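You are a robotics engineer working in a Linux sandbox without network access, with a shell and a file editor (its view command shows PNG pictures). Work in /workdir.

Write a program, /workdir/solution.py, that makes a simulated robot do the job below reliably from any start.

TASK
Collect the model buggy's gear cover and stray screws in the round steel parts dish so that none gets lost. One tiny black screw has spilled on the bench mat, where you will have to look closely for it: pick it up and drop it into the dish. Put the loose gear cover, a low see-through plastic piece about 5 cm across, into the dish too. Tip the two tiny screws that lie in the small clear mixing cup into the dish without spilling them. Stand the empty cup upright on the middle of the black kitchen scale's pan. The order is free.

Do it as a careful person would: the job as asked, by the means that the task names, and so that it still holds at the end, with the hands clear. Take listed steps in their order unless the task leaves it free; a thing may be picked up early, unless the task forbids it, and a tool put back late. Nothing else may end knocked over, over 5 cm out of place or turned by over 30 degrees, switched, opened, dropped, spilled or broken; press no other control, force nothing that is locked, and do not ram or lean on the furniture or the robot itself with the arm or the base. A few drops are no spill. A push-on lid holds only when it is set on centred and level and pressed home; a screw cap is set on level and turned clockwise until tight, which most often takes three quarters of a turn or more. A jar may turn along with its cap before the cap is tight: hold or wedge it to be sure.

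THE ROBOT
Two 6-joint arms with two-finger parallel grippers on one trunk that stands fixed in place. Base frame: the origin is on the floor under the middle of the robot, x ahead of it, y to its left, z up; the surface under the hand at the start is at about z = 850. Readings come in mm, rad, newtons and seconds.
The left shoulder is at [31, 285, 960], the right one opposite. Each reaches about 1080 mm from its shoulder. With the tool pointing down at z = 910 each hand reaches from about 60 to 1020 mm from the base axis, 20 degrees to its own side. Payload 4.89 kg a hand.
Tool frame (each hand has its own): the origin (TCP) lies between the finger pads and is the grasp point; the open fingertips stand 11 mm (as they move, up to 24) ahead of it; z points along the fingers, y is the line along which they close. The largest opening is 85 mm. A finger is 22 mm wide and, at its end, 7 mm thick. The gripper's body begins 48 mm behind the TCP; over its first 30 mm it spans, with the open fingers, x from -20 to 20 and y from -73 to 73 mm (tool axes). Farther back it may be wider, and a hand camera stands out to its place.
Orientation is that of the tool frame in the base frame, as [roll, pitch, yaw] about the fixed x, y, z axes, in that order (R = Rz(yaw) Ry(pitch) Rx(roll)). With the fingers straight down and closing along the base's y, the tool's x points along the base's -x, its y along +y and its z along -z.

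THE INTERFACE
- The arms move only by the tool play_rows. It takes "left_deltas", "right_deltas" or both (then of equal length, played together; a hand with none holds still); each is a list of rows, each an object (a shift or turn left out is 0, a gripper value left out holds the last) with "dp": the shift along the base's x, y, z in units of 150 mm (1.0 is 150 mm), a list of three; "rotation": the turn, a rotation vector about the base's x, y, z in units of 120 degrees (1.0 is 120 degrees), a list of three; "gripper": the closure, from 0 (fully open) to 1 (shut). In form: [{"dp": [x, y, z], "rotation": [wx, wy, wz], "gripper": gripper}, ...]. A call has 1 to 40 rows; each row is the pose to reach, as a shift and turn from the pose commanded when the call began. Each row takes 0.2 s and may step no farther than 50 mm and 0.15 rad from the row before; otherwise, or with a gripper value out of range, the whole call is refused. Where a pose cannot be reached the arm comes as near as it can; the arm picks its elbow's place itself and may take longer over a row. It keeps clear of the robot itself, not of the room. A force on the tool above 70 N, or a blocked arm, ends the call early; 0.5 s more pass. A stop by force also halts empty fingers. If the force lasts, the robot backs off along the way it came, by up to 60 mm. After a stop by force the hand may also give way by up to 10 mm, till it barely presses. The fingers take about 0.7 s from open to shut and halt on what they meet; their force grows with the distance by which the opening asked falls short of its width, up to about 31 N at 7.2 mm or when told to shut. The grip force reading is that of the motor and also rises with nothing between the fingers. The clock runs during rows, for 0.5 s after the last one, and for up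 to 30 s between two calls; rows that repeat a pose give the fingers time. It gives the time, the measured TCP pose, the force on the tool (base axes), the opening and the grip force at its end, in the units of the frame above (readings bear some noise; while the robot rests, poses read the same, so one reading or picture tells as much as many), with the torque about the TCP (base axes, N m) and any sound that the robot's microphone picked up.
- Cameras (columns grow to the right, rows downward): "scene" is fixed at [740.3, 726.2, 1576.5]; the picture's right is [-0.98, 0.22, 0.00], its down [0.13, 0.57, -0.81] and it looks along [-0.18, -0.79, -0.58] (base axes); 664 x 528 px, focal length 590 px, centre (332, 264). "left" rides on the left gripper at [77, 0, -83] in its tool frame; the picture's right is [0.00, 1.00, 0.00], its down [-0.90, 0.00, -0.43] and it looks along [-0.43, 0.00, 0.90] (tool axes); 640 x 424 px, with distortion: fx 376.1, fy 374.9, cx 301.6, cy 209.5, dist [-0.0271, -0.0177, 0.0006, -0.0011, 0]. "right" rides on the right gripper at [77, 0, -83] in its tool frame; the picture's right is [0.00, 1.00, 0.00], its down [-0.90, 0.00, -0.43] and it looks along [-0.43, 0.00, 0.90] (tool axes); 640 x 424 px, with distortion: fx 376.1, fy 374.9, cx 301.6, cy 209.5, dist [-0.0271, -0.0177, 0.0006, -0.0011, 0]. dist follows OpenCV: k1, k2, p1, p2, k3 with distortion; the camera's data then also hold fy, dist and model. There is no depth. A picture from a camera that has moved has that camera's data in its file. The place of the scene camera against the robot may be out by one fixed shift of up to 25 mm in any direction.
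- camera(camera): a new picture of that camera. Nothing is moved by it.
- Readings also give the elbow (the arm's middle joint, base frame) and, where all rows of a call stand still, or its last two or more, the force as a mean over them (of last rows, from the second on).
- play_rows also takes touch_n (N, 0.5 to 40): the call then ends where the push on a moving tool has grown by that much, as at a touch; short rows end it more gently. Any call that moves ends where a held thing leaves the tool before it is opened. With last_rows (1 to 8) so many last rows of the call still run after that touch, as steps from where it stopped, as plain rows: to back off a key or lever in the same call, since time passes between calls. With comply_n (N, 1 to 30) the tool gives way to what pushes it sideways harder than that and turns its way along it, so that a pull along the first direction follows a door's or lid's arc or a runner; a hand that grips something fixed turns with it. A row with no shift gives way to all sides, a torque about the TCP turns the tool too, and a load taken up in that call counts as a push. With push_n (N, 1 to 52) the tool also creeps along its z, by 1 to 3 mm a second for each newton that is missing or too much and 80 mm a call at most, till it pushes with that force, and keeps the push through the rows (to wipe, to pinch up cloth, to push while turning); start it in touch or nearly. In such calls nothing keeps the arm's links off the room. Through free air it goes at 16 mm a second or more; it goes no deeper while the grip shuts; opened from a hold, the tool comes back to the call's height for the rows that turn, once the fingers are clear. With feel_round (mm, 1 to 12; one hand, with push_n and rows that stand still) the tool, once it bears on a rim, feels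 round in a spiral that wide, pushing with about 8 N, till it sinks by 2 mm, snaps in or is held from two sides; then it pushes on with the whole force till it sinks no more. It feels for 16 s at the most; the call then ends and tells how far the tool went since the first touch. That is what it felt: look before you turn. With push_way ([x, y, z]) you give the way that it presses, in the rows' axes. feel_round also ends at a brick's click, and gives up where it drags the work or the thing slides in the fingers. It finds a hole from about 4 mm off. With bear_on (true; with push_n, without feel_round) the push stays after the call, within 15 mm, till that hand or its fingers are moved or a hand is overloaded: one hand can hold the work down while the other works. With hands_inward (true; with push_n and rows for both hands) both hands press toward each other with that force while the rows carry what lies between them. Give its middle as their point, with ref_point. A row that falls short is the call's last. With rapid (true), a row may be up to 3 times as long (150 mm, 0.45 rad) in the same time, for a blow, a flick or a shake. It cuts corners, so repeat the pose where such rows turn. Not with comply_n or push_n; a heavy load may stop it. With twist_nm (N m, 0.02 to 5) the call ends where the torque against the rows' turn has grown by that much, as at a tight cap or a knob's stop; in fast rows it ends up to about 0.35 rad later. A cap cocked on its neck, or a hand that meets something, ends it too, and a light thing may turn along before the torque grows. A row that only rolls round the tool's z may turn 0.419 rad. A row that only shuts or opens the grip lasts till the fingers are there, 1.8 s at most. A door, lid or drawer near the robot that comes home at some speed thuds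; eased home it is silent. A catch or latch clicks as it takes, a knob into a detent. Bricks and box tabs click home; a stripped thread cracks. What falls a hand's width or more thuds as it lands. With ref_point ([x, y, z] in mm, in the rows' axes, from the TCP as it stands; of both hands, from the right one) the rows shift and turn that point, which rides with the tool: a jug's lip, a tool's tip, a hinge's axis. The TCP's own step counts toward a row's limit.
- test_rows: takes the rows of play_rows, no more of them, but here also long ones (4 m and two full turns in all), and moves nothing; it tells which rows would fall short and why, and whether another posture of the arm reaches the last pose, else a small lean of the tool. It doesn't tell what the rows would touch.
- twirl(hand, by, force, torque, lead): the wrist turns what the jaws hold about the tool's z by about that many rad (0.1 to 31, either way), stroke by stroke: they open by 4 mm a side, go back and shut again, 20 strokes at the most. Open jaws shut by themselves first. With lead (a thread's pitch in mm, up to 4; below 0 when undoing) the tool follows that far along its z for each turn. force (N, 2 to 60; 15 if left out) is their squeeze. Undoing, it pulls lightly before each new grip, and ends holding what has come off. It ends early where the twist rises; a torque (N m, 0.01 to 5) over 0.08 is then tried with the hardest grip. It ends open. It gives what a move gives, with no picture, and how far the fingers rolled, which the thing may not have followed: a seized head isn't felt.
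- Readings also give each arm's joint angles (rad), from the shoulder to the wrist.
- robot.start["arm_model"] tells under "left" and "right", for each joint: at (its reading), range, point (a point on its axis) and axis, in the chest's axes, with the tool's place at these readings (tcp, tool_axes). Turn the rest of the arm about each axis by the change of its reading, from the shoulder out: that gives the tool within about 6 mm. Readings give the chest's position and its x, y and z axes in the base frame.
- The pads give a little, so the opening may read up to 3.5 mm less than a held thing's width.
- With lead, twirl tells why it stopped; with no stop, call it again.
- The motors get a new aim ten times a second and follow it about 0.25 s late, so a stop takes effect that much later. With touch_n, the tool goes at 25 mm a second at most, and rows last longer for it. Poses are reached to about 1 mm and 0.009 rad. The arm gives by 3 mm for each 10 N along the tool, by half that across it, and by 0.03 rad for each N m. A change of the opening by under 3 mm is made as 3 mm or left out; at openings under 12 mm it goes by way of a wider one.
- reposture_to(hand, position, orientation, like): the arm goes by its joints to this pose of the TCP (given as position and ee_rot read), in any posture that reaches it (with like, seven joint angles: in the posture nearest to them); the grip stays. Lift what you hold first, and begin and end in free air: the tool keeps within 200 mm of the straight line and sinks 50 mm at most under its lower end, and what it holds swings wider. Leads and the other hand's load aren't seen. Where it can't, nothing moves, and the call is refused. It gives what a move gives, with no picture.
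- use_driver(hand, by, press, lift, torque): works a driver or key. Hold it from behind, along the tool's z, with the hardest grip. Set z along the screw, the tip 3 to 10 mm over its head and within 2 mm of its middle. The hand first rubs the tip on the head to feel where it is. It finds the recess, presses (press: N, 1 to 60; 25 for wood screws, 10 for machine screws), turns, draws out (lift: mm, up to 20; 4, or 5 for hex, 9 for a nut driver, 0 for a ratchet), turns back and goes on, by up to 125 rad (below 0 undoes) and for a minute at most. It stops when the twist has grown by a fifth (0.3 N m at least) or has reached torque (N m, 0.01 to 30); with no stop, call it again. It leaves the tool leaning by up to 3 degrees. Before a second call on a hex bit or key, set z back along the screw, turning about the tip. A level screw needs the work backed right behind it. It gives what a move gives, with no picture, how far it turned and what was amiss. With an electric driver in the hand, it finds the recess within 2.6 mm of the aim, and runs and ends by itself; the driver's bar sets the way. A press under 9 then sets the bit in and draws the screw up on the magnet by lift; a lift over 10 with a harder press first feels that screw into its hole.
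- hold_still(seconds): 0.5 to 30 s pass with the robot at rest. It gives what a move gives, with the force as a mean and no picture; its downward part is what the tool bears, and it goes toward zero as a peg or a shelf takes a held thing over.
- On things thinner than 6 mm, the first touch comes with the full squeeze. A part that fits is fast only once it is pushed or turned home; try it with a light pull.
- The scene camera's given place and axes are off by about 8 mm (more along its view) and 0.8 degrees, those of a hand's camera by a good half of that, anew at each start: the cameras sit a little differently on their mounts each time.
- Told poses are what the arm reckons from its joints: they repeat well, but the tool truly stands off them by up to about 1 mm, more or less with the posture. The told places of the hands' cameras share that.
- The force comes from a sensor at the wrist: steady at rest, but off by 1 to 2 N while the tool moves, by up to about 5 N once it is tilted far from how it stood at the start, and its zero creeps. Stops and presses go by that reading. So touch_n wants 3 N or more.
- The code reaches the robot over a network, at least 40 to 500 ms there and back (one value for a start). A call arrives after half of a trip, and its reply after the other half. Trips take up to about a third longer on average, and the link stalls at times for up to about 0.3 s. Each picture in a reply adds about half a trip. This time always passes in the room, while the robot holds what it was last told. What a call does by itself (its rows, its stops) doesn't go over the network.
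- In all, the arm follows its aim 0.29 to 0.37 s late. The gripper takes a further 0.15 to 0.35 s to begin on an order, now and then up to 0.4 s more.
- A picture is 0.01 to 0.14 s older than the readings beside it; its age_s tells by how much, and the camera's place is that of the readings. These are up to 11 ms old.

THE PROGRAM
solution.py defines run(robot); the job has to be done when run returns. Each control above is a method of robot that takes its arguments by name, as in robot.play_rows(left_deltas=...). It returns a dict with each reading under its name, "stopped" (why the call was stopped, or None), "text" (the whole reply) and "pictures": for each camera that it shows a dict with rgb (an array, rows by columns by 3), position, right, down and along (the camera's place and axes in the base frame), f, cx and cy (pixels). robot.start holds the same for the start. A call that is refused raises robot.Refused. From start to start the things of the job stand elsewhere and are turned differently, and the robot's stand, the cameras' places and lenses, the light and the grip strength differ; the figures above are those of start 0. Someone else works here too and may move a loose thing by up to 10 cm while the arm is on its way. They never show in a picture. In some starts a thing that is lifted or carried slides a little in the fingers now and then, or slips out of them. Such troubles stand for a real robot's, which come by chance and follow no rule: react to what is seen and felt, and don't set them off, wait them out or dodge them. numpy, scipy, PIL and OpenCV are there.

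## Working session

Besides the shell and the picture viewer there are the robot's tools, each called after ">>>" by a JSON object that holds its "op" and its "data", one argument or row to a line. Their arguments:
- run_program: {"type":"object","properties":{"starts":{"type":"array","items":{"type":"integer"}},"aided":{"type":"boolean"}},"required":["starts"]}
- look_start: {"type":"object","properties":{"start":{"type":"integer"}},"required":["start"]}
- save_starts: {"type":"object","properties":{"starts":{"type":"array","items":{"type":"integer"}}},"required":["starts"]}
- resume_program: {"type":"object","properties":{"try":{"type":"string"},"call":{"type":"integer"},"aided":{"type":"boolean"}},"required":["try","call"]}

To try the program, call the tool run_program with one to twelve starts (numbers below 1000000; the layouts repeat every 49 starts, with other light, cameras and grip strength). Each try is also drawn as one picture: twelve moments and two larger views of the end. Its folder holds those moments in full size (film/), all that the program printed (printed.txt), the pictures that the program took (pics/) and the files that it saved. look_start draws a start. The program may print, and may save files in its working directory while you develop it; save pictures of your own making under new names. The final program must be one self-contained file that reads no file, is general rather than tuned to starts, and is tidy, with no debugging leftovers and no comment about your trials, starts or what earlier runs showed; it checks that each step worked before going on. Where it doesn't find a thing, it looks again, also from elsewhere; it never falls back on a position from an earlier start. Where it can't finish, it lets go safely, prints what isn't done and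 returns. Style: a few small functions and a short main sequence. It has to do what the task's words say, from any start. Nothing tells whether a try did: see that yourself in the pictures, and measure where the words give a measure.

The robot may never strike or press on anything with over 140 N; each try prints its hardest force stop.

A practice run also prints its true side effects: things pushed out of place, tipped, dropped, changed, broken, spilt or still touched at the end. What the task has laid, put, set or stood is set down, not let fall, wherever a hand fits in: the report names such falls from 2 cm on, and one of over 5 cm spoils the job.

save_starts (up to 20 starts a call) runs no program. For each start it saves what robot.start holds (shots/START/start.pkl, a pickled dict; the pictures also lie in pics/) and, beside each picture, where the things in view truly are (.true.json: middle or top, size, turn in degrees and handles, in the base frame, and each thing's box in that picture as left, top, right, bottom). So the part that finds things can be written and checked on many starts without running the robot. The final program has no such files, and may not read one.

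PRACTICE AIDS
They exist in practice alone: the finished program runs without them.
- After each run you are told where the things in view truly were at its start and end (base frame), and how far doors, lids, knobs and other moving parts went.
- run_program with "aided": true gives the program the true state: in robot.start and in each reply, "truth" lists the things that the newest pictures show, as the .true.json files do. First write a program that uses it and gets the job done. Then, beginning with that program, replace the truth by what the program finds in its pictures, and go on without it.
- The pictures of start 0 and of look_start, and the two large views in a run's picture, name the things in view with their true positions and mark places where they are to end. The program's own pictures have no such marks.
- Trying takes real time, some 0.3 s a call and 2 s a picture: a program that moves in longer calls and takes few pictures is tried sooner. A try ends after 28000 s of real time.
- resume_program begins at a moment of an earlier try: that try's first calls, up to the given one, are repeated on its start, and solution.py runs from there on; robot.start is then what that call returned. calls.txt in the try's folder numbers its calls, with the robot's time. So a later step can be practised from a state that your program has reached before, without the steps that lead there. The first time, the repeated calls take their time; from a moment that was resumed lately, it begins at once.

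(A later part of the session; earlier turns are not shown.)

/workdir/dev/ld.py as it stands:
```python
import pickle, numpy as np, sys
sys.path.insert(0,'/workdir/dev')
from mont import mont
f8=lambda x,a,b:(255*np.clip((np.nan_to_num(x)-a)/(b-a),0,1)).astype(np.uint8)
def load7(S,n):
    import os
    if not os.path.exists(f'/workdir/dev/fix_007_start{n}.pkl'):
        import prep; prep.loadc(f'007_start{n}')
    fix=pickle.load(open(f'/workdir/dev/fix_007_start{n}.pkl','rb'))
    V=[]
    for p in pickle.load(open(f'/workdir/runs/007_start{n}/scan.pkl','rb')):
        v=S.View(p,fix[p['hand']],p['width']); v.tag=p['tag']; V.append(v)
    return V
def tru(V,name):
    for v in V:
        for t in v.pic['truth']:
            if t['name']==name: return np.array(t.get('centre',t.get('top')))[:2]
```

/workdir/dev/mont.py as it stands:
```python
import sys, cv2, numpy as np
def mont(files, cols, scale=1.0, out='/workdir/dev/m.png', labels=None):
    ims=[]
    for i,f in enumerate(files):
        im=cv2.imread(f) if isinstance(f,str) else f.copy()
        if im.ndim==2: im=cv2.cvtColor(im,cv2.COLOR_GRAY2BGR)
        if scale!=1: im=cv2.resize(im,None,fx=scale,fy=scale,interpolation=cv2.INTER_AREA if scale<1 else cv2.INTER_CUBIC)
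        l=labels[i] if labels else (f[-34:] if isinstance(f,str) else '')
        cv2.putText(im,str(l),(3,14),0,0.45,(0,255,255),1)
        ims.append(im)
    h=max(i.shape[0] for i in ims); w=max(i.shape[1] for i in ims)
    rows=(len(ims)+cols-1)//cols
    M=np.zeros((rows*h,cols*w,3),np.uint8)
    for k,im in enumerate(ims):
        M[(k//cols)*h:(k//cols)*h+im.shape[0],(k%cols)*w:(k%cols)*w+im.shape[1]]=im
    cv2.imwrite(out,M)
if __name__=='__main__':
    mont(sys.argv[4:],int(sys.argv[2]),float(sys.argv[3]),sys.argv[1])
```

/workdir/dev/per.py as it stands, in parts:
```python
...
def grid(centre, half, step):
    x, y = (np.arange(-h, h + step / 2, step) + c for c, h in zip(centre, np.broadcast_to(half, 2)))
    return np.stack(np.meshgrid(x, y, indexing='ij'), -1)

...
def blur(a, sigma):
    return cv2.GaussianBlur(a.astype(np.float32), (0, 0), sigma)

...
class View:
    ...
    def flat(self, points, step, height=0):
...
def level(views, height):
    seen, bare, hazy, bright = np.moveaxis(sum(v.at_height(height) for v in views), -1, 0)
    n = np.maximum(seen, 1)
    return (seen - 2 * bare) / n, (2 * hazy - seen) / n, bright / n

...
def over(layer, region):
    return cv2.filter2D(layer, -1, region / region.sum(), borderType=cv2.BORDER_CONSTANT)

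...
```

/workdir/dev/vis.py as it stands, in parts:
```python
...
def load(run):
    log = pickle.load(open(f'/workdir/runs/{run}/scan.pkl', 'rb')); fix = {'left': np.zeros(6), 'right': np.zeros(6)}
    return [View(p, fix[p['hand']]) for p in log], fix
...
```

View /workdir/dev/m.png

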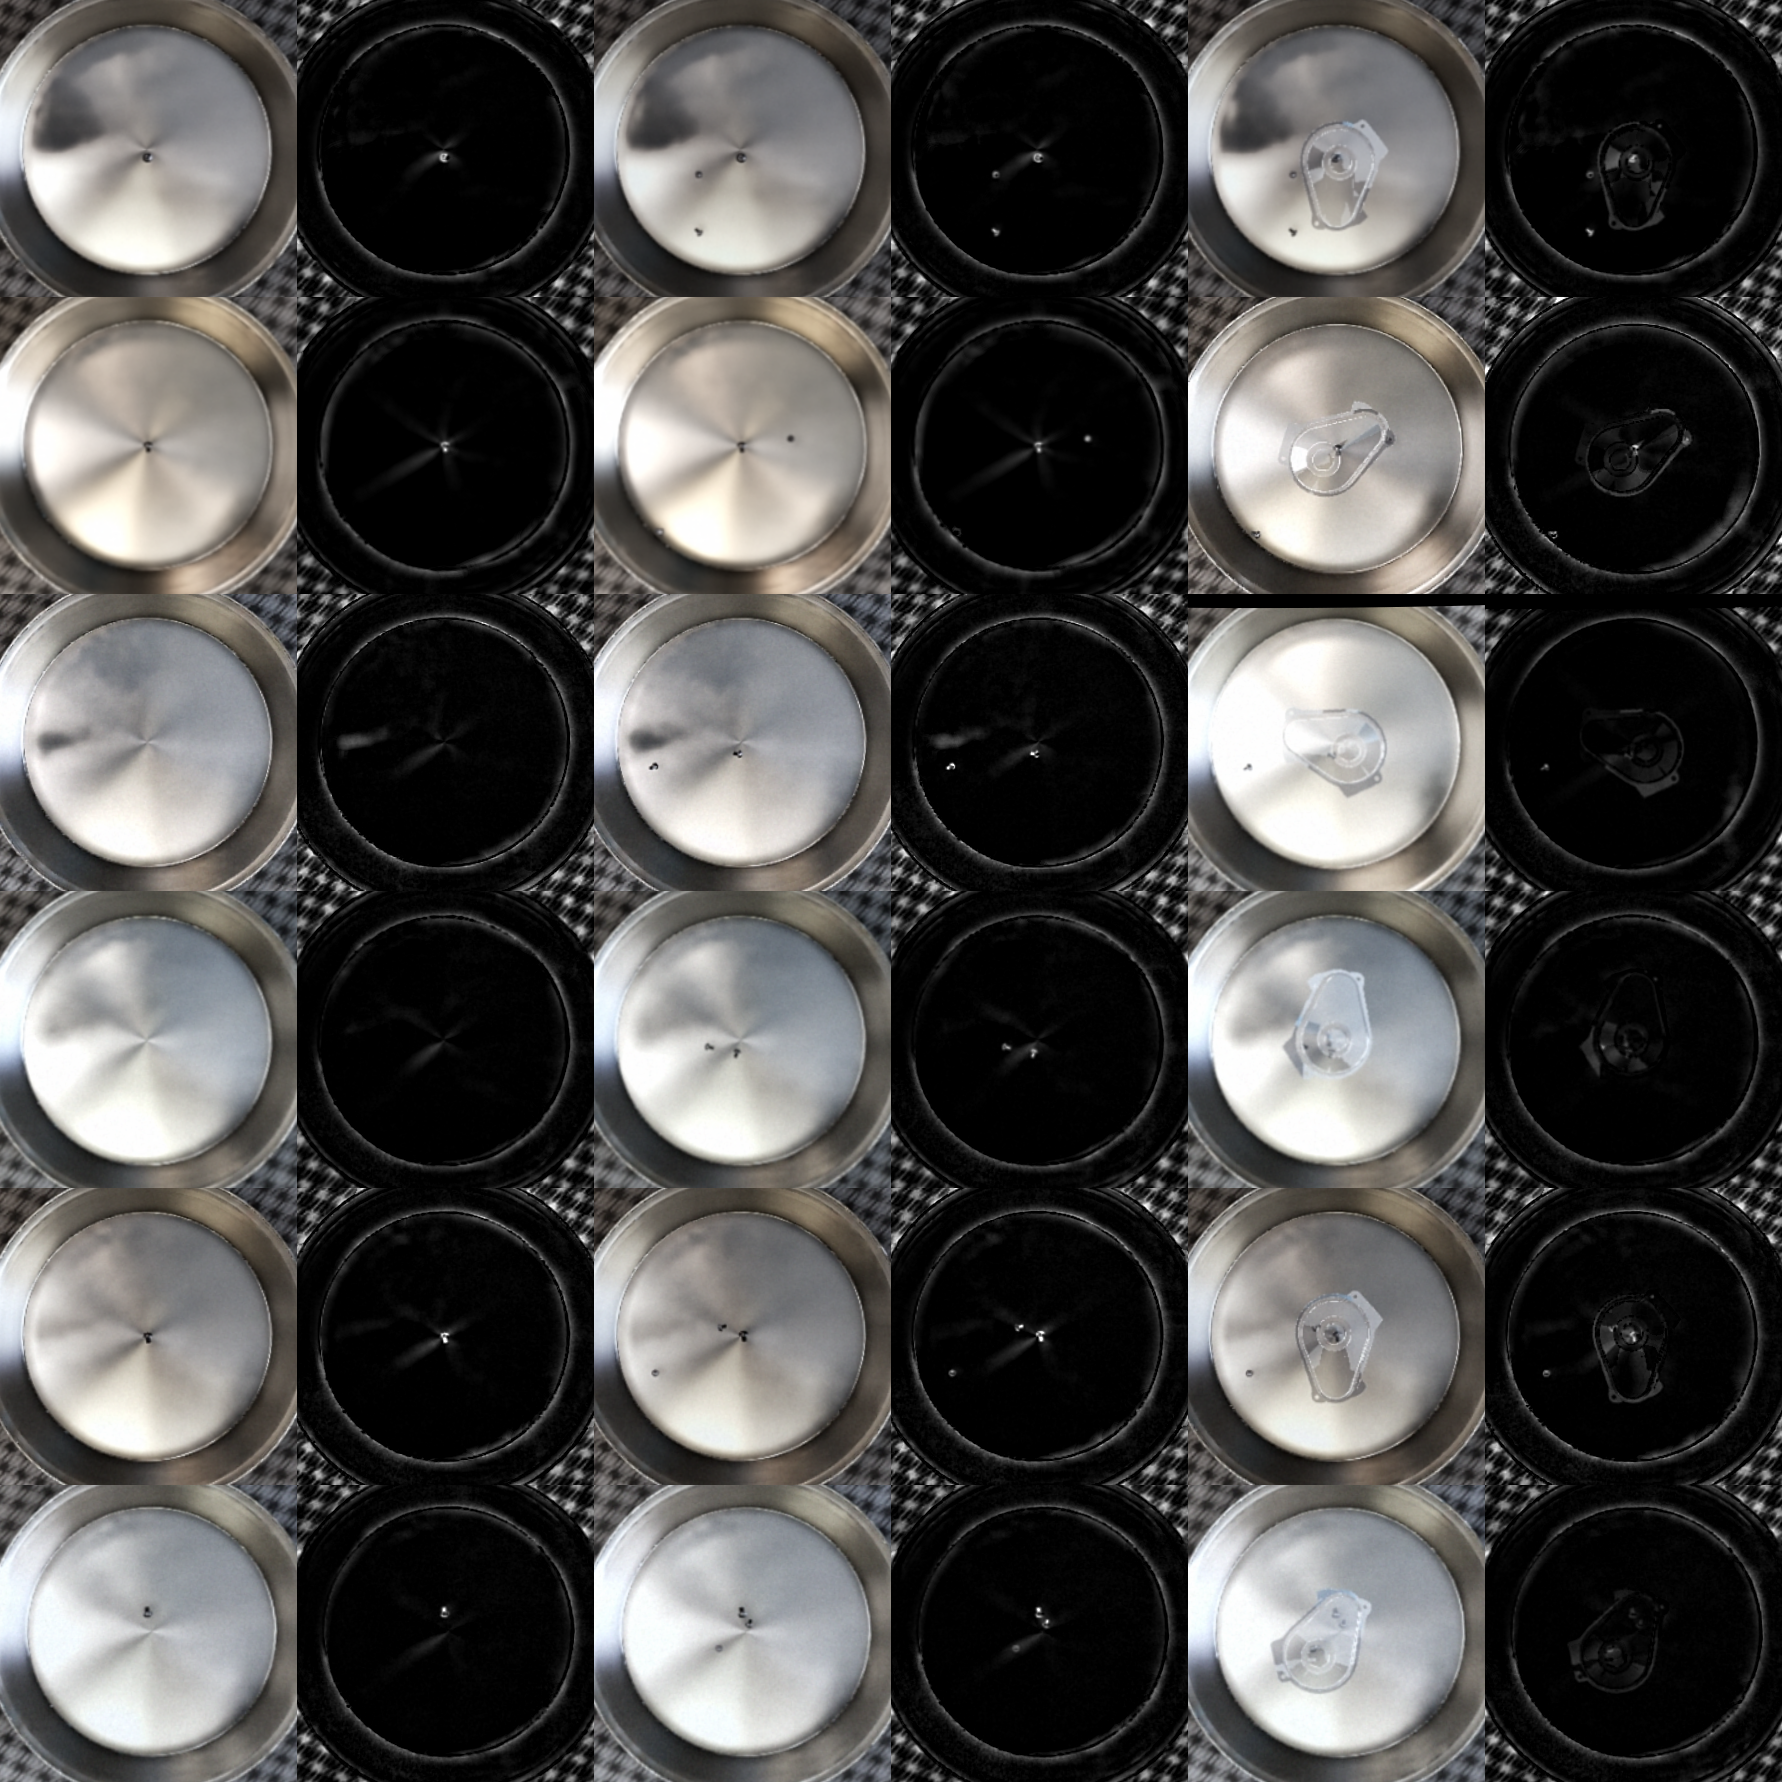

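```bash
cd /workdir; cat > dev/t9.py <<'E'
from ld import *; import per as S, cv2, time
from scipy import ndimage as ndi
np.set_printoptions(precision=1,suppress=True)
ims=[]; st=.5
def spots(v,c,rad,h):
    P=S.grid(c,rad+8,st); rgb,ok=v.flat(P,st,h); g=rgb.mean(2)
    xx,yy,xy=(ndi.gaussian_filter(g,1.4/st,order=o)*(1.4/st)**2 for o in((2,0),(0,2),(1,1)))
    b=((xx+yy)/2-np.hypot((xx-yy)/2,xy))*(np.linalg.norm(P-c,axis=-1)<rad)
    pk=np.argwhere((b==ndi.maximum_filter(b,13))&(b>.008)); pk=sorted(pk,key=lambda p:-b[tuple(p)])
    fine=np.abs(S.blur(g,1)-S.blur(g,2.5))*(np.linalg.norm(P-c,axis=-1)<rad-10)
    return ' '.join('%.3f'%b[tuple(p)] for p in pk[:5]),rgb,b,(fine>.012).sum()*st*st
for n in range(1,7):
    A=load7(S,n); t=tru(A,'steel parts dish')
    for tag in ('dish','dish1','dish3','dish4'):
        v=[v for v in A if v.tag==tag][-1]; r=spots(v,t,64,16); print(n,tag,r[0],'edge',r[3],end=' | ')
    print()
    for tag,h in (('cup',3),('cup on pan',21)):
        v=[v for v in A if v.tag==tag][-1]; c=tru([v],'mixing cup'); r=spots(v,c,16,h); print('   ',tag,r[0],end=' | ')
        rgb,_=v.flat(S.grid(c,36,.25),.25,h)
        ims+=[f8(np.exp(rgb)[...,::-1]-15,0,255)]
    print()
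mont(ims,6,1,labels=['']*len(ims))
for n in range(1,7):
    A=load7(S,n); t=tru(A,'kitchen scale')
    for V in ([v for v in A if v.tag=='survey'],[v for v in A if v.tag=='pan']):
        so,_,br=S.level(V,18); best=[]
        for a in np.radians(np.arange(0,360,10)):
            sc=(S.over(so,S.box(228,178,a)&~S.box(190,140,a))-S.over(so,S.box(256,206,a)&~S.box(232,182,a))+2*S.over(br,S.box(24,56,a,-78))-2*S.over(br,S.box(44,140,a,-78)&~S.box(44,76,a,-78)))/4
            i=np.unravel_index(sc.argmax(),sc.shape); best.append((sc[i].round(2),S.CHART[i]-t,np.degrees(a).round()))
        best.sort(key=lambda b:-b[0]); print(n,*best[0],'|',*next(b for b in best if abs((b[2]+180)%360-180)>45),end='  ||  ')
    print()
E
cd dev; python3 t9.py
```

```text
1 dish 0.097 0.052 0.046 0.040 0.040 edge 717.0 | 1 dish1 0.222 0.059 0.050 0.044 0.043 edge 717.5 | 1 dish3 0.189 0.162 0.159 0.062 0.045 edge 813.25 | 1 dish4 0.206 0.196 0.096 0.076 0.063 edge 2027.5 | 
    cup 0.236 0.142 0.013 0.010 0.009 |     cup on pan  | 
2 dish 0.036 0.035 0.031 0.030 0.030 edge 310.5 | 2 dish1 0.136 0.037 0.033 0.033 0.032 edge 323.0 | 2 dish3 0.237 0.135 0.041 0.035 0.030 edge 396.25 | 2 dish4 0.203 0.127 0.064 0.059 0.053 edge 1531.0 | 
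    cup 0.139 0.136 |     cup on pan  | 
3 dish 0.046 0.045 0.042 0.037 0.036 edge 725.5 | 3 dish1 0.055 0.049 0.047 0.043 0.041 edge 752.75 | 3 dish3 0.228 0.214 0.048 0.046 0.045 edge 848.75 | 3 dish4 0.123 0.047 0.040 0.039 0.034 edge 1160.0 | 
    cup 0.240 0.214 0.013 0.009 |     cup on pan  | 
4 dish 0.061 0.034 0.034 0.034 0.033 edge 436.75 | 4 dish1 0.044 0.036 0.035 0.033 0.033 edge 423.5 | 4 dish3 0.156 0.132 0.063 0.044 0.035 edge 506.0 | 4 dish4 0.081 0.049 0.047 0.047 0.046 edge 1337.75 | 
    cup 0.194 0.141 0.014 0.010 0.009 |     cup on pan  | 
5 dish 0.068 0.048 0.045 0.037 0.036 edge 530.75 | 5 dish1 0.226 0.051 0.047 0.034 0.033 edge 507.5 | 5 dish3 0.213 0.198 0.168 0.070 0.052 edge 618.25 | 5 dish4 0.153 0.126 0.104 0.073 0.056 edge 1577.5 | 
    cup 0.198 0.168 0.010 0.009 |     cup on pan  | 
6 dish 0.050 0.041 0.035 0.035 0.031 edge 334.0 | 6 dish1 0.238 0.050 0.034 0.034 0.033 edge 385.25 | 6 dish3 0.234 0.187 0.095 0.056 0.049 edge 403.5 | 6 dish4 0.074 0.055 0.049 0.041 0.040 edge 1282.0 | 
    cup 0.185 0.169 0.010 |     cup on pan  | 
1 0.68 [-4. -2.] 0.0 | 0.51 [646.  56.] 250.0  ||  1 0.38 [16. 64.] 170.0 | 0.38 [16. 64.] 170.0  ||  
2 0.74 [-2. -2.] 0.0 | 0.55 [ 566. -638.] 220.0  ||  2 0.49 [ -12. -152.] 170.0 | 0.49 [ -12. -152.] 170.0  ||  
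3 0.69 [-4. -2.] 0.0 | 0.58 [ 516. -762.] 280.0  ||  3 0.51 [476.  12.] 70.0 | 0.51 [476.  12.] 70.0  ||  
4 0.72 [-4.  0.] 0.0 | 0.64 [0. 2.] 180.0  ||  4 0.52 [ -68. -182.] 170.0 | 0.52 [ -68. -182.] 170.0  ||  
5 0.73 [-6. -2.] 0.0 | 0.62 [-2.  0.] 180.0  ||  5 0.52 [  12. -208.] 190.0 | 0.52 [  12. -208.] 190.0  ||  
6 0.72 [-6. -2.] 0.0 | 0.56 [ 514. -686.] 110.0  ||  6 0.51 [-126. -142.] 150.0 | 0.51 [-126. -142.] 150.0  ||  
```

View /workdir/dev/m.png

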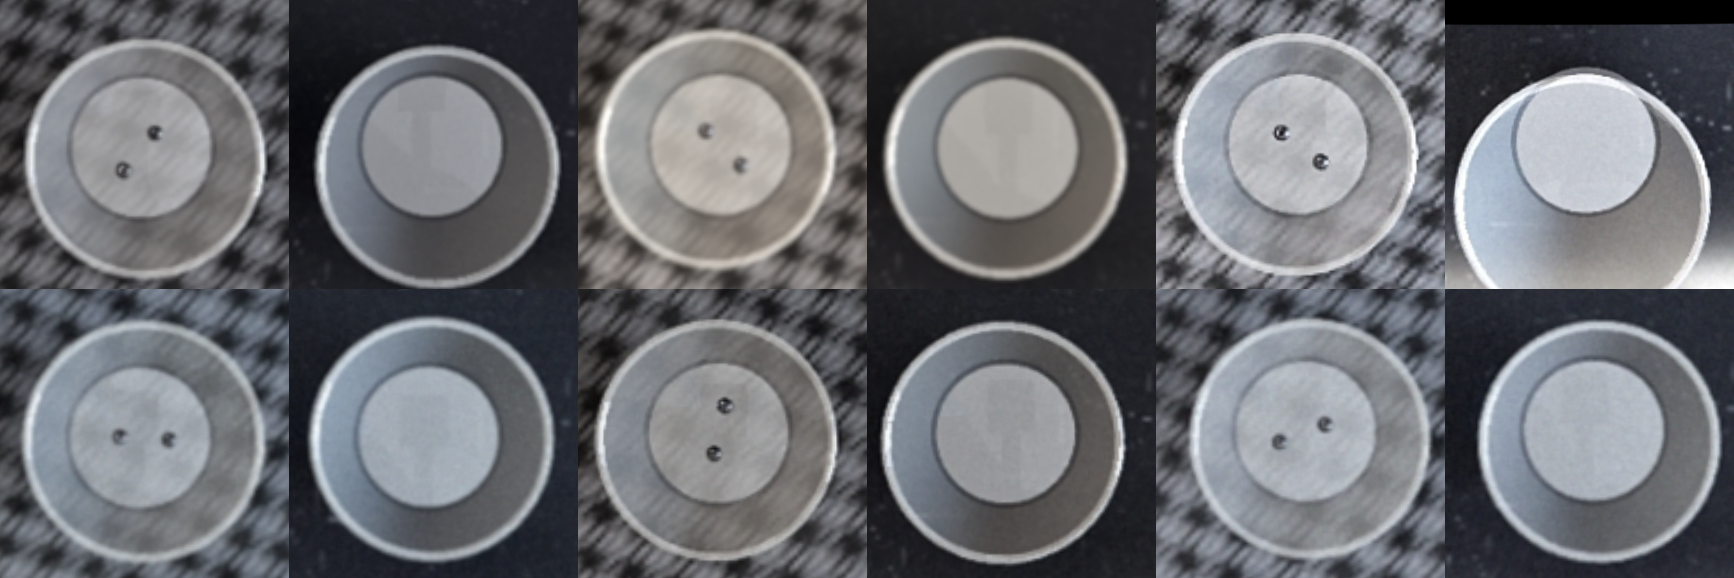

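```bash
cd /workdir; cat > dev/sol.py <<'E'
"""Collect the stray screws and the gear cover in the parts dish, and stand the cup on the scale.

Lengths are in mm and angles in rad. A hand's pose is [x, y, z, heading, lean]: at lean 0 the
fingers point down and close across the heading; a lean swings their tips toward the heading.
Things are found by the way in which they hide or veil the weave of the bench mat.
"""
from collections import namedtuple
from functools import cached_property
from itertools import combinations

import cv2
import numpy as np
from scipy import ndimage as ndi
from scipy.optimize import least_squares
from scipy.spatial.transform import Rotation as Rot

MAT = 850.0
WEAVE = np.array([[0.0269, 0.0806], [0.0806, -0.0269]])  # the mat's checks, in cycles per mm
DISH_FLOOR, DISH_RIM, PAN_HEIGHT, CUP_HEIGHT = 14, 42, 18, 55  # above the mat
PAN_AHEAD = 18  # the pan's middle from the scale's, away from the display
CAMERA = np.array([77.0, 0.0, -83.0])  # in the tool frame
CUP_LEAN, POUR_TILT = np.radians([50, 123])
OPEN, CELL, UP = 85.2, 2.0, np.array([0, 0, 1.0, 0, 0])
SURVEY = [(400, 390, 0), (560, 390, 0.3), (720, 390, 0), (860, 370, -0.3), (850, 130, -0.5),
          (720, 130, -0.3), (680, 130, -0.2), (620, 140, 0), (540, 130, 0.25), (400, 130, -0.3)]

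# How a thing is held: the tool point that comes to it, that point's height, the opening before
# the grip and in it, the widths that prove the hold, and the radius of the load.
Grip = namedtuple('Grip', 'point height wide tight widths bulk')
GRIPS = {'screw': Grip((6, 0, 24.3), 1, 18, 0, (1.2, 7), 5),
         'cup': Grip((0, 0, 3), 37, 70, 38, (39.5, 52), 45),
         'cover': Grip((0, 0, 22.5), 2, 70, 25, (27.5, 60), 35)}


class Mishap(Exception):
    """A step went wrong and has to be begun again."""


# ---------------------------------------------------------------- geometry

def unit(angle):
    return np.array([np.cos(angle), np.sin(angle)])


def distance(a, b):
    return np.linalg.norm(np.asarray(a)[..., :2] - np.asarray(b)[..., :2], axis=-1)


def tool_axes(heading, lean):
    return Rot.from_euler('yz', [-lean, heading]).as_matrix() @ np.diag([-1.0, 1.0, -1.0])


def grid(centre, half, step):
    spans = [np.arange(-h, h + step / 2, step) + c for c, h in zip(centre, np.broadcast_to(half, 2))]
    return np.stack(np.meshgrid(*spans, indexing='ij'), -1)


CHART = grid((700, -50), (460, 600), CELL)  # the part of the bench that is mapped
PATCH = grid((0, 0), 170, CELL)  # the ground of a template


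def chart_value(layer, points):
    cells = np.moveaxis(points[..., :2] - CHART[0, 0], -1, 0) / CELL
    return ndi.map_coordinates(layer, cells, order=0, mode='nearest')


def ring(inner, outer, points=PATCH):
    return (distance(points, (0, 0)) >= inner) & (distance(points, (0, 0)) <= outer)


def box(length, width, angle, points=PATCH):
    along, across = points @ unit(angle), points @ unit(angle + np.pi / 2)
    return (np.abs(along) <= length / 2) & (np.abs(across) <= width / 2)


def oval(length, width, angle):
    return np.hypot(PATCH @ unit(angle) / length, PATCH @ unit(angle + np.pi / 2) / width) <= 0.5


def gripper_outline(opening):
    """Points on the fingers, their links, the palm, the camera and the wrist, in the tool frame."""
    tip, half = np.interp(opening, [17, 42, 68, 85], [24.3, 22.2, 16.8, 11.1]), opening / 2
    parts = [((-11, 0, 11), (half, half + 9), tip), ((-11, 11), (half, half + 20), tip - 36),
             ((-20, 0, 20), (0, 25, 45, 62 + opening / 8), tip - 58), ((-56, -30, 30), (0, 25), -84),
             ((65, 88), (0, 22), -85), ((100,), (0, 22), -106), ((-60, 0, 60), (0, 30, 60), -200)]
    return np.array([(x, side * y, z) for xs, ys, z in parts for x in xs for y in ys for side in (1, -1)])


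# ---------------------------------------------------------------- pictures

def blur(image, sigma):
    return cv2.GaussianBlur(image.astype(np.float32), (0, 0), sigma)


def local_mean(image, where, sigma):
    return blur(image * where, sigma) / (blur(where, sigma) + 1e-9)


def over(layer, region):
    """The mean of a layer under a template's region, for every place of the template."""
    return cv2.filter2D(layer, -1, region / region.sum(), borderType=cv2.BORDER_CONSTANT)


def peaks(score, points, least, apart):
    """The places of a score's local maxima, best first."""
    top = (score == ndi.maximum_filter(score, apart)) & (score > least)
    return list(points[top][np.argsort(-score[top])])


class View:
    """A hand camera's picture. `mount` corrects the camera's place: a shift, and a turn times 500."""

    def __init__(self, picture, mount, opening, bulk):
        self.picture, self.mount = picture, mount
        v, u = np.indices(picture['rgb'].shape[:2])
        side, gap = np.abs(u - picture['cx']), 1.55 * opening - 12
        fingers = (v > 240) & (side > gap) & (side < gap + 85 + 1.6 * (v - 240))
        self.free = ~fingers & (np.hypot(side, v - 327) >= 3.7 * bulk)

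    def frame(self, mount=None):
        mount = self.mount if mount is None else mount
        axes = np.array([self.picture[key] for key in ('right', 'down', 'along')], float).T
        return self.picture['position'] + axes @ mount[:3], axes @ Rot.from_rotvec(mount[3:] / 500).as_matrix()

    def flat(self, points, height=0):
        """The log colours of a level grid of points, and which of them are seen."""
        (eye, axes), lens = self.frame(), self.picture
        drop, step = eye[2] - MAT - height, points[1, 0, 0] - points[0, 0, 0]
        x, y, z = np.moveaxis((points - eye[:2]) @ axes[:2] - drop * axes[2], -1, 0)
        x, y = x / np.maximum(z, 1), y / np.maximum(z, 1)
        k1, k2, p1, p2, k3 = lens['dist']
        r2 = np.minimum(x * x + y * y, 2)
        gain = 1 + r2 * (k1 + r2 * (k2 + r2 * k3))
        u = (x * gain + 2 * p1 * x * y + p2 * (r2 + 2 * x * x)) * lens['f'] + lens['cx']
        v = (y * gain + 2 * p2 * x * y + p1 * (r2 + 2 * y * y)) * lens['fy'] + lens['cy']
        source = np.dstack([blur(lens['rgb'], max(150 * step / drop, 0.3)), self.free])
        flat = cv2.remap(source, u.astype(np.float32), v.astype(np.float32), cv2.INTER_LINEAR)
        return np.log(flat[..., :3] + 15), (flat[..., 3] > 0.99) & (r2 < 2) & (distance(points, eye) < 1.9 * drop)

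    def relief(self, points):
        """The fine light and shade on the mat, and where it is seen."""
        rgb, seen = self.flat(points)
        grey, step = rgb.mean(2), points[1, 0, 0] - points[0, 0, 0]
        return (grey - local_mean(grey, seen, 6 / step)) * seen, seen

    @cached_property
    def layers(self):
        """For each cell of the chart: is it seen, bare mat, veiled by clear plastic, bright?"""
        rgb, seen = self.flat(CHART)
        grey, relief = rgb.mean(2), self.relief(CHART)[0]

        def mean(image, mm=4.5, where=seen):
            return local_mean(image, where, mm / CELL)

        waves = [2 * np.pi * CHART @ k for k in WEAVE]
        weave = np.minimum(*[np.hypot(mean(relief * np.cos(w)), mean(relief * np.sin(w))) for w in waves])
        purity = 2 * weave / np.sqrt(mean(relief ** 2) + 1e-4)
        mat = ndi.minimum_filter((purity > 0.75) & seen, 5)
        mat &= weave > 0.85 * mean(weave, 40, mat)
        woven = weave > 0.68 * mean(weave, 30, mat)
        lift = mean(grey) - mean(grey, 30, mat)
        tint = np.hypot(*[mean(hue, 3) - mean(hue, 30, mat) for hue in np.moveaxis(np.diff(rgb), -1, 0)])
        kinds = [seen, woven & (purity > 0.62), ~woven & (lift > 0.08) & (tint < 0.16), lift > 0.4]
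        return (np.dstack(kinds) & ndi.minimum_filter(seen, 5)[..., None]).astype(np.uint8)

    def layers_at(self, height):
        """The layers as they lie behind the points of a level plane."""
        eye = self.frame()[0]
        zoom = 1 - height / (eye[2] - MAT)
        row, column = (1 - zoom) * (eye[:2] - CHART[0, 0]) / CELL
        return cv2.warpAffine(self.layers, np.array([[zoom, 0, column], [0, zoom, row]]), CHART.shape[1::-1])


def calibrate(views):
    """Fit a camera's mount so that the weave lies alike in all its views, from near pairs to far."""
    mount, corners = views[0].mount, np.argwhere(np.ones((46, 60)))[:, ::-1].astype(np.float32) * 10

    def apart(a, b):
        (p, s), (q, t) = a.frame(), b.frame()
        return np.linalg.norm(p - q) + 300 * Rot.from_matrix(s @ t.T).magnitude()

    def rays(view, cells):
        eye, axes = view.frame()
        return (np.c_[CHART[0, 0] + CELL * cells[:, ::-1], np.full(len(cells), MAT)] - eye) @ axes

    def landing(view, directions, trial):
        eye, axes = view.frame(trial)
        directions = directions @ axes.T
        return eye[:2] + directions[:, :2] * (MAT - eye[2]) / directions[:, 2:]

    def misfit(trial):
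        gaps = [(landing(a, p, trial) - landing(b, q, trial)).ravel() for a, b, p, q in pairs]
        return np.concatenate(gaps + [0.05 * trial])

    for reach in (90, 170, 270, 340):
        pairs, reliefs = [], {view: view.relief(CHART) for view in views}
        for a, b in (pair for pair in combinations(views, 2) if apart(*pair) < reach):
            shared = ndi.minimum_filter(reliefs[a][1] & reliefs[b][1], 19)
            p = corners[shared[:460:10, :600:10].ravel()]
            if len(p) > 10:
                images = [np.clip(128 + 150 * reliefs[view][0], 0, 255).astype(np.uint8) for view in (a, b)]
                q, found, error = cv2.calcOpticalFlowPyrLK(*images, p, None, winSize=(17, 17), maxLevel=0)
                good = (found[:, 0] > 0) & (error[:, 0] < 14)
                pairs.append((a, b, rays(a, p[good]), rays(b, q[good])))
        mount[:] = least_squares(misfit, mount, loss='cauchy', f_scale=0.5).x


def level(views, height):
    """The views' vote, from -1 to 1, on a level plane: is a point filled, veiled, bright?"""
    seen, bare, veiled, bright = np.moveaxis(sum(v.layers_at(height).astype(np.float32) for v in views), -1, 0)
    return np.array([seen - 2 * bare, 2 * veiled - seen, 2 * bright - seen]) / np.maximum(seen, 1)


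def skyline(views):
    """How high things may stand in each cell: up to where some view sees bare mat behind them."""
    standing = np.array([~np.any([v.layers_at(h)[..., 1] for v in views], 0) for h in range(0, 240, 6)])
    tops = 6.0 * np.logical_and.accumulate(standing).sum(0)
    tops[:np.argmax(np.mean(tops == 0, 1) > 0.3) + 3] = 0  # nothing stands before the bench's edge
    return tops


# ---------------------------------------------------------------- finding things

def match_dish(views):
    filled, bright = level(views, DISH_RIM)[0], level(views, DISH_FLOOR)[2]
    yield (over(filled, ring(62, 80)) - over(filled, ring(82, 96)) + over(bright, ring(0, 58))) / 3, 0


def match_scale(views):
    filled = level(views, PAN_HEIGHT)[0]
    for angle in np.radians(range(-90, 90, 5)):
        yield (over(filled, box(226, 176, angle)) - over(filled, box(256, 206, angle) & ~box(230, 180, angle))) / 2, angle


def match_cup(views):
    (filled, mouth, _), foot = level(views, CUP_HEIGHT - 2), level(views, 4)[1]
    yield (over(mouth, ring(0, 22)) + over(foot, ring(0, 16)) - over(filled, ring(25, 35))) / 3, 0


def match_cover(views):
    filled, veiled, _ = level(views, 8)
    for angle in np.radians(range(-90, 90, 15)):
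        inside, around = oval(56, 40, angle), oval(80, 64, angle) & ~oval(62, 46, angle)
        yield (over(filled + veiled, inside) - over(filled, around)) / 3, angle


# For each thing: its templates, the least score, the range to look from, and the aims along the heading.
THINGS = {'dish': (match_dish, 0.5, 225, [0]), 'scale': (match_scale, 0.55, 380, [-55, 55]),
          'cup': (match_cup, 0.55, 195, [0]), 'cover': (match_cover, 0.5, 170, [0])}


def find(name, views, allowed):
    """A thing's [x, y, angle] at its best match in the allowed cells, or None."""
    match, least = THINGS[name][:2]
    score, angle = max(((score * allowed, angle) for score, angle in match(views)), key=lambda m: m[0].max())
    return np.r_[peaks(score, CHART, least, 9)[0], angle] if score.max() > least else None


def pan_middle(scale, views):
    """The pan lies off the scale's middle, away from the display, which is bright in every view."""
    bright = level(views, PAN_HEIGHT)[2] > 0.7
    ends = [way * unit(scale[2]) for way in (1, -1)]
    display = [bright[box(24, 56, scale[2], CHART - scale[:2] + 80 * end)].mean() for end in ends]
    return ends[int(display[1] > display[0] + 0.1)]


def oddness(view, points):
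    """What is left of a view when the weave is filtered out, as multiples of the mat's usual rest."""
    relief, seen = view.relief(points)
    step, bare = points[1, 0, 0] - points[0, 0, 0], chart_value(view.layers[..., 1], points) > 0
    if not bare.any():
        return 0 * relief, bare

    def smooth(spectrum, width):
        return ndi.gaussian_filter(spectrum, width * step * np.array(seen.shape), mode='wrap')

    power = smooth(np.abs(np.fft.fft2(relief * blur(bare, 4 / step) ** 2)) ** 2, 0.008) + 1e-9
    gain = np.minimum(1, 1.2 * np.exp(smooth(np.log(power), 0.05)) / power)
    rest = np.fft.ifft2(np.fft.fft2(relief) * gain).real
    return rest / (np.median(np.abs(rest[bare])) + 1e-9), ndi.minimum_filter(seen, int(12 / step), mode='constant')


def screws_on_mat(views, points, least):
    """Small dark specks with bare mat all round them, best first."""
    step, dark, odd, count = points[1, 0, 0] - points[0, 0, 0], 0, 0, 0
    for view in views:
        rest, seen = oddness(view, points)
        dark += seen * np.log(blur(np.minimum(rest, 0) ** 2, 1.3 / step) + 1)
        odd += seen * np.log(blur(rest ** 2, 1.3 / step) + 1)
        count += seen
    around = cv2.dilate(np.where(count > 0, odd / np.maximum(count, 1), 4), ring(6.5, 10, grid((0, 0), 10, step)).astype(np.uint8))
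    score = np.exp((dark / np.maximum(count, 1) - around) / 2)
    bare = chart_value(over(level(views, 0)[0], ring(10, 20)), points) < -0.3
    return peaks(score * bare, points, least, int(12 / step))


def screws_on_floor(view, centre, radius, height):
    """Round dark spots on the light floor of the dish or the cup."""
    points = grid(centre, radius + 8, 0.5)
    grey = view.flat(points, height)[0].mean(2)
    xx, yy, xy = (2.8 ** 2 * ndi.gaussian_filter(grey, 2.8, order) for order in ((2, 0), (0, 2), (1, 1)))
    hollow = (xx + yy) / 2 - np.hypot((xx - yy) / 2, xy)
    return peaks(hollow * (distance(points, centre) < radius), points, 0.08, 11)


def cup_on_pan(view, pan):
    """Where the light rim of an upright cup shows near the pan's middle, or None."""
    points, patch = grid(pan, 80, 0.5), grid((0, 0), 28, 0.5)
    rgb, seen = view.flat(points, PAN_HEIGHT + CUP_HEIGHT)
    rim = np.clip(blur(rgb.mean(2), 1) - blur(rgb.mean(2), 4), -0.1, 0.1) * ndi.minimum_filter(seen, 15)
    score = np.max([over(rim, ring(r - 0.5, r + 0.5, patch)) for r in (21, 21.5, 22, 22.5, 23)], 0)
    return next(iter(peaks(score, points, 0.05, 21)), None)


def cover_in_dish(view, dish):
    """The cover's fine edges are far longer than anything else on the dish's smooth floor."""
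    points = grid(dish, 64, 0.5)
    grey = view.flat(points, DISH_FLOOR + 4)[0].mean(2)
    edges = (np.abs(blur(grey, 1) - blur(grey, 2.5)) > 0.012) & (distance(points, dish) < 52)
    return edges.sum() / 4 > 300


# ---------------------------------------------------------------- moving

class Hand:
    def __init__(self, robot, name, side):
        self.robot, self.name, self.side = robot, name, side
        self.base, self.mount = np.array([60.0, 420.0 * side]), np.zeros(6)
        self.load = self.taken_at = None
        self.read(robot.start)

    def read(self, reply):
        self.axes = Rot.from_euler('xyz', reply[self.name + '_ee_rot']).as_matrix()
        heading = np.arctan2(-self.axes[0, 1], self.axes[1, 1])
        lean = np.arctan2(self.axes[:2, 2] @ unit(heading), -self.axes[2, 2])
        self.pose = np.r_[reply[self.name + '_position'], heading, lean]
        self.opening = reply[self.name + '_grip_width']

    @property
    def bulk(self):
        return GRIPS[self.load].bulk if self.load else 0

    def look(self):
        picture = self.robot.camera(camera=self.name)['pictures'][self.name]
        return View(picture, self.mount, self.opening, self.bulk)

    def outward(self, point):
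        return np.arctan2(point[1] - self.base[1], point[0] - self.base[0])

    def reaches(self, pose):
        """Whether upper arm and forearm span the way from the shoulder to the wrist."""
        z = tool_axes(*pose[3:])[:, 2]
        wrist = pose[:3] - 242 * z
        radius = max(distance(wrist, self.base), 128)
        tilt = np.arctan2(z[:2] @ unit(self.outward(wrist) + self.side * np.arcsin(127 / radius)), -z[2])
        return np.hypot(np.sqrt(radius ** 2 - 127 ** 2) - 100 * np.cos(tilt), wrist[2] - 960 - 100 * np.sin(tilt)) < 806

    def leaned(self, pose):
        """The pose with as much more lean as the arm needs to reach it."""
        pose = np.array(pose, float)
        while not self.reaches(pose) and pose[4] < 0.7:
            pose[4] += 0.02
        return pose

    def rows(self, pose, step, turn):
        change = pose - self.pose
        count = np.ceil(max(np.linalg.norm(change[:3]) / step, np.linalg.norm(change[3:]) / turn, 1))
        rows = []
        for part in np.linspace(0, 1, int(min(count, 34)) + 1)[1:]:
            rotation = Rot.from_matrix(tool_axes(*(self.pose + part * change)[3:]) @ self.axes.T).as_rotvec()
            rows.append({'dp': list(part * change[:3] / 150), 'rotation': list(rotation / np.radians(120))})
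        return rows

    def play(self, rows, **limits):
        """Play rows and tell whether they ended at a touch; any other stop is a mishap."""
        reply = self.robot.play_rows(**{self.name + '_deltas': rows}, **limits)
        self.read(reply)
        stop = reply['stopped'] or ''
        if self.load and ('left the tool' in stop or self.opening < GRIPS[self.load].widths[0]):
            name, self.load = self.load, None
            raise Mishap(f'the {name} slipped out of the fingers')
        if stop and 'as was asked' not in stop:
            raise Mishap(stop)
        return bool(stop)

    def move(self, pose, step=40, turn=0.12, **limits):
        """Go straight to a pose; True if a touch ended the move."""
        for _ in range(3):
            rows = self.rows(pose, step, turn)
            if self.play(rows + rows[-1:], **limits):
                return True
            if np.linalg.norm(pose[:3] - self.pose[:3]) < 3:
                return False
        raise Mishap('the arm cannot reach its place')

    def set_opening(self, opening):
        self.play([{'gripper': 1 - opening / OPEN}] * 4)


class Bench:
    """The two hands, and what is known of the things on the bench."""

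    def __init__(self, robot):
        self.hands = [Hand(robot, 'left', 1), Hand(robot, 'right', -1)]
        self.places, self.views, self.tops = {}, [], np.zeros(CHART.shape[:2])
        self.screws, self.lost_at = [], None

    def survey(self):
        """Picture the whole bench from above with both hands, and map it."""
        self.views, self.places = [], {}
        for hand in self.hands:
            self.park()
            views = []
            for x, y, heading in SURVEY:
                hand.move(hand.leaned([x, y * hand.side, 1130, heading * hand.side, 0]))
                views.append(hand.look())
            calibrate(views)
            self.views += views
        self.tops = skyline(self.views)
        for name in THINGS:
            self.sight(name, self.views)
            if name in self.places:
                self.tops[self.footprint(name, 14)] = 0

    def sight(self, name, views, allowed=True):
        """Note where the views show a thing, apart from the others; False if they don't show it."""
        for other in self.places.keys() - {name}:
            allowed = allowed & ~self.footprint(other, 10)
        place = find(name, views, allowed)
        if place is not None:
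            self.places[name] = place
        return place is not None

    def footprint(self, name, margin=0):
        place = self.places[name]
        if name == 'scale':
            return box(220 + 2 * margin, 170 + 2 * margin, place[2], CHART - place[:2])
        return distance(CHART, place) < margin + {'dish': 76, 'cup': 23, 'cover': 26}[name]

    def heights(self, spread, without=()):
        """The height of all that stands on the mat, widened by a spread."""
        tops = self.tops.copy()
        for name, top in (('scale', PAN_HEIGHT + 3), ('dish', DISH_RIM), ('cover', 20), ('cup', CUP_HEIGHT + PAN_HEIGHT)):
            if name in self.places and name not in without:
                tops[self.footprint(name)] = top
        return MAT + cv2.dilate(tops, ring(0, spread, grid((0, 0), spread, CELL)).astype(np.uint8))

    def hand_for(self, *points):
        """The hand that is nearer to the points; the other one is parked."""
        hand = min(self.hands, key=lambda h: max(distance(p, h.base) for p in points))
        self.park(but=hand)
        return hand

    def park(self, but=None):
        for hand in self.hands:
            home = np.array([260, 540 * hand.side, 1200, 0, 0], float)
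            if hand is not but and distance(hand.pose, home) > 10:
                self.travel(hand, hand.leaned([*hand.pose[:2], max(hand.pose[2], 1050), *hand.pose[3:]]))
                hand.move(home)

    def travel(self, hand, goal, via=()):
        """Rise as far as the way needs, go across, and come down to the goal."""
        heights, outline = self.heights(16), gripper_outline(hand.opening)
        stops = [hand.pose, *[np.r_[point, (hand.pose + goal)[2:] / 2] for point in via], goal]
        way = [a + part * (b - a) for a, b in zip(stops, stops[1:]) for part in np.linspace(0, 1, 30)]
        z = max(pose[2] - clearance(pose, outline, heights) for pose in way) + 20 + hand.bulk / 2
        if distance(hand.pose, goal) < 10 and np.abs(hand.pose - goal)[3:].max() < 0.2:
            z = MAT
        for stop in [hand.leaned([*s[:2], max(z, min(hand.pose[2], goal[2])), *s[3:]]) for s in stops] + [goal]:
            if np.abs(stop - hand.pose).max() > 3:
                hand.move(stop)

    def look_at(self, hand, point, reach, turn=0.0, via=()):
        """Picture a point of the mat from about `reach` mm above, or from higher where things stand."""
        heights, heading = self.heights(16), hand.outward(point) + turn
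        slant = 0.16 if hand.bulk > 20 else 0.25
        eye = CAMERA + np.array([-np.sin(slant), 0, np.cos(slant)]) * np.arange(reach, 500, 20)[:, None]
        poses = [aimed(hand, np.r_[point[:2], MAT], tool_point, heading) for tool_point in eye]
        clear = [p for p in poses if hand.reaches(p) and clearance(p, gripper_outline(hand.opening), heights) > 12 + hand.bulk / 2]
        if not clear:
            raise Mishap('there is no room to look from')
        self.travel(hand, clear[0], via)
        return hand.look()

    def locate(self, hand, name, via=()):
        """Look at a thing from close by until it is seen where it was thought to be."""
        reach, aims = THINGS[name][2:]
        for turn in (0, 0.3, -0.3, 0.15, -0.15):
            if name not in self.places:
                self.search(hand, name, hand.pose)
            thought = self.places[name]
            ahead = unit(hand.outward(thought) + turn)
            views = [self.look_at(hand, thought[:2] + aim * ahead, reach, turn, via if turn == 0 else ()) for aim in aims]
            if not self.sight(name, views, distance(CHART, thought) < 130):
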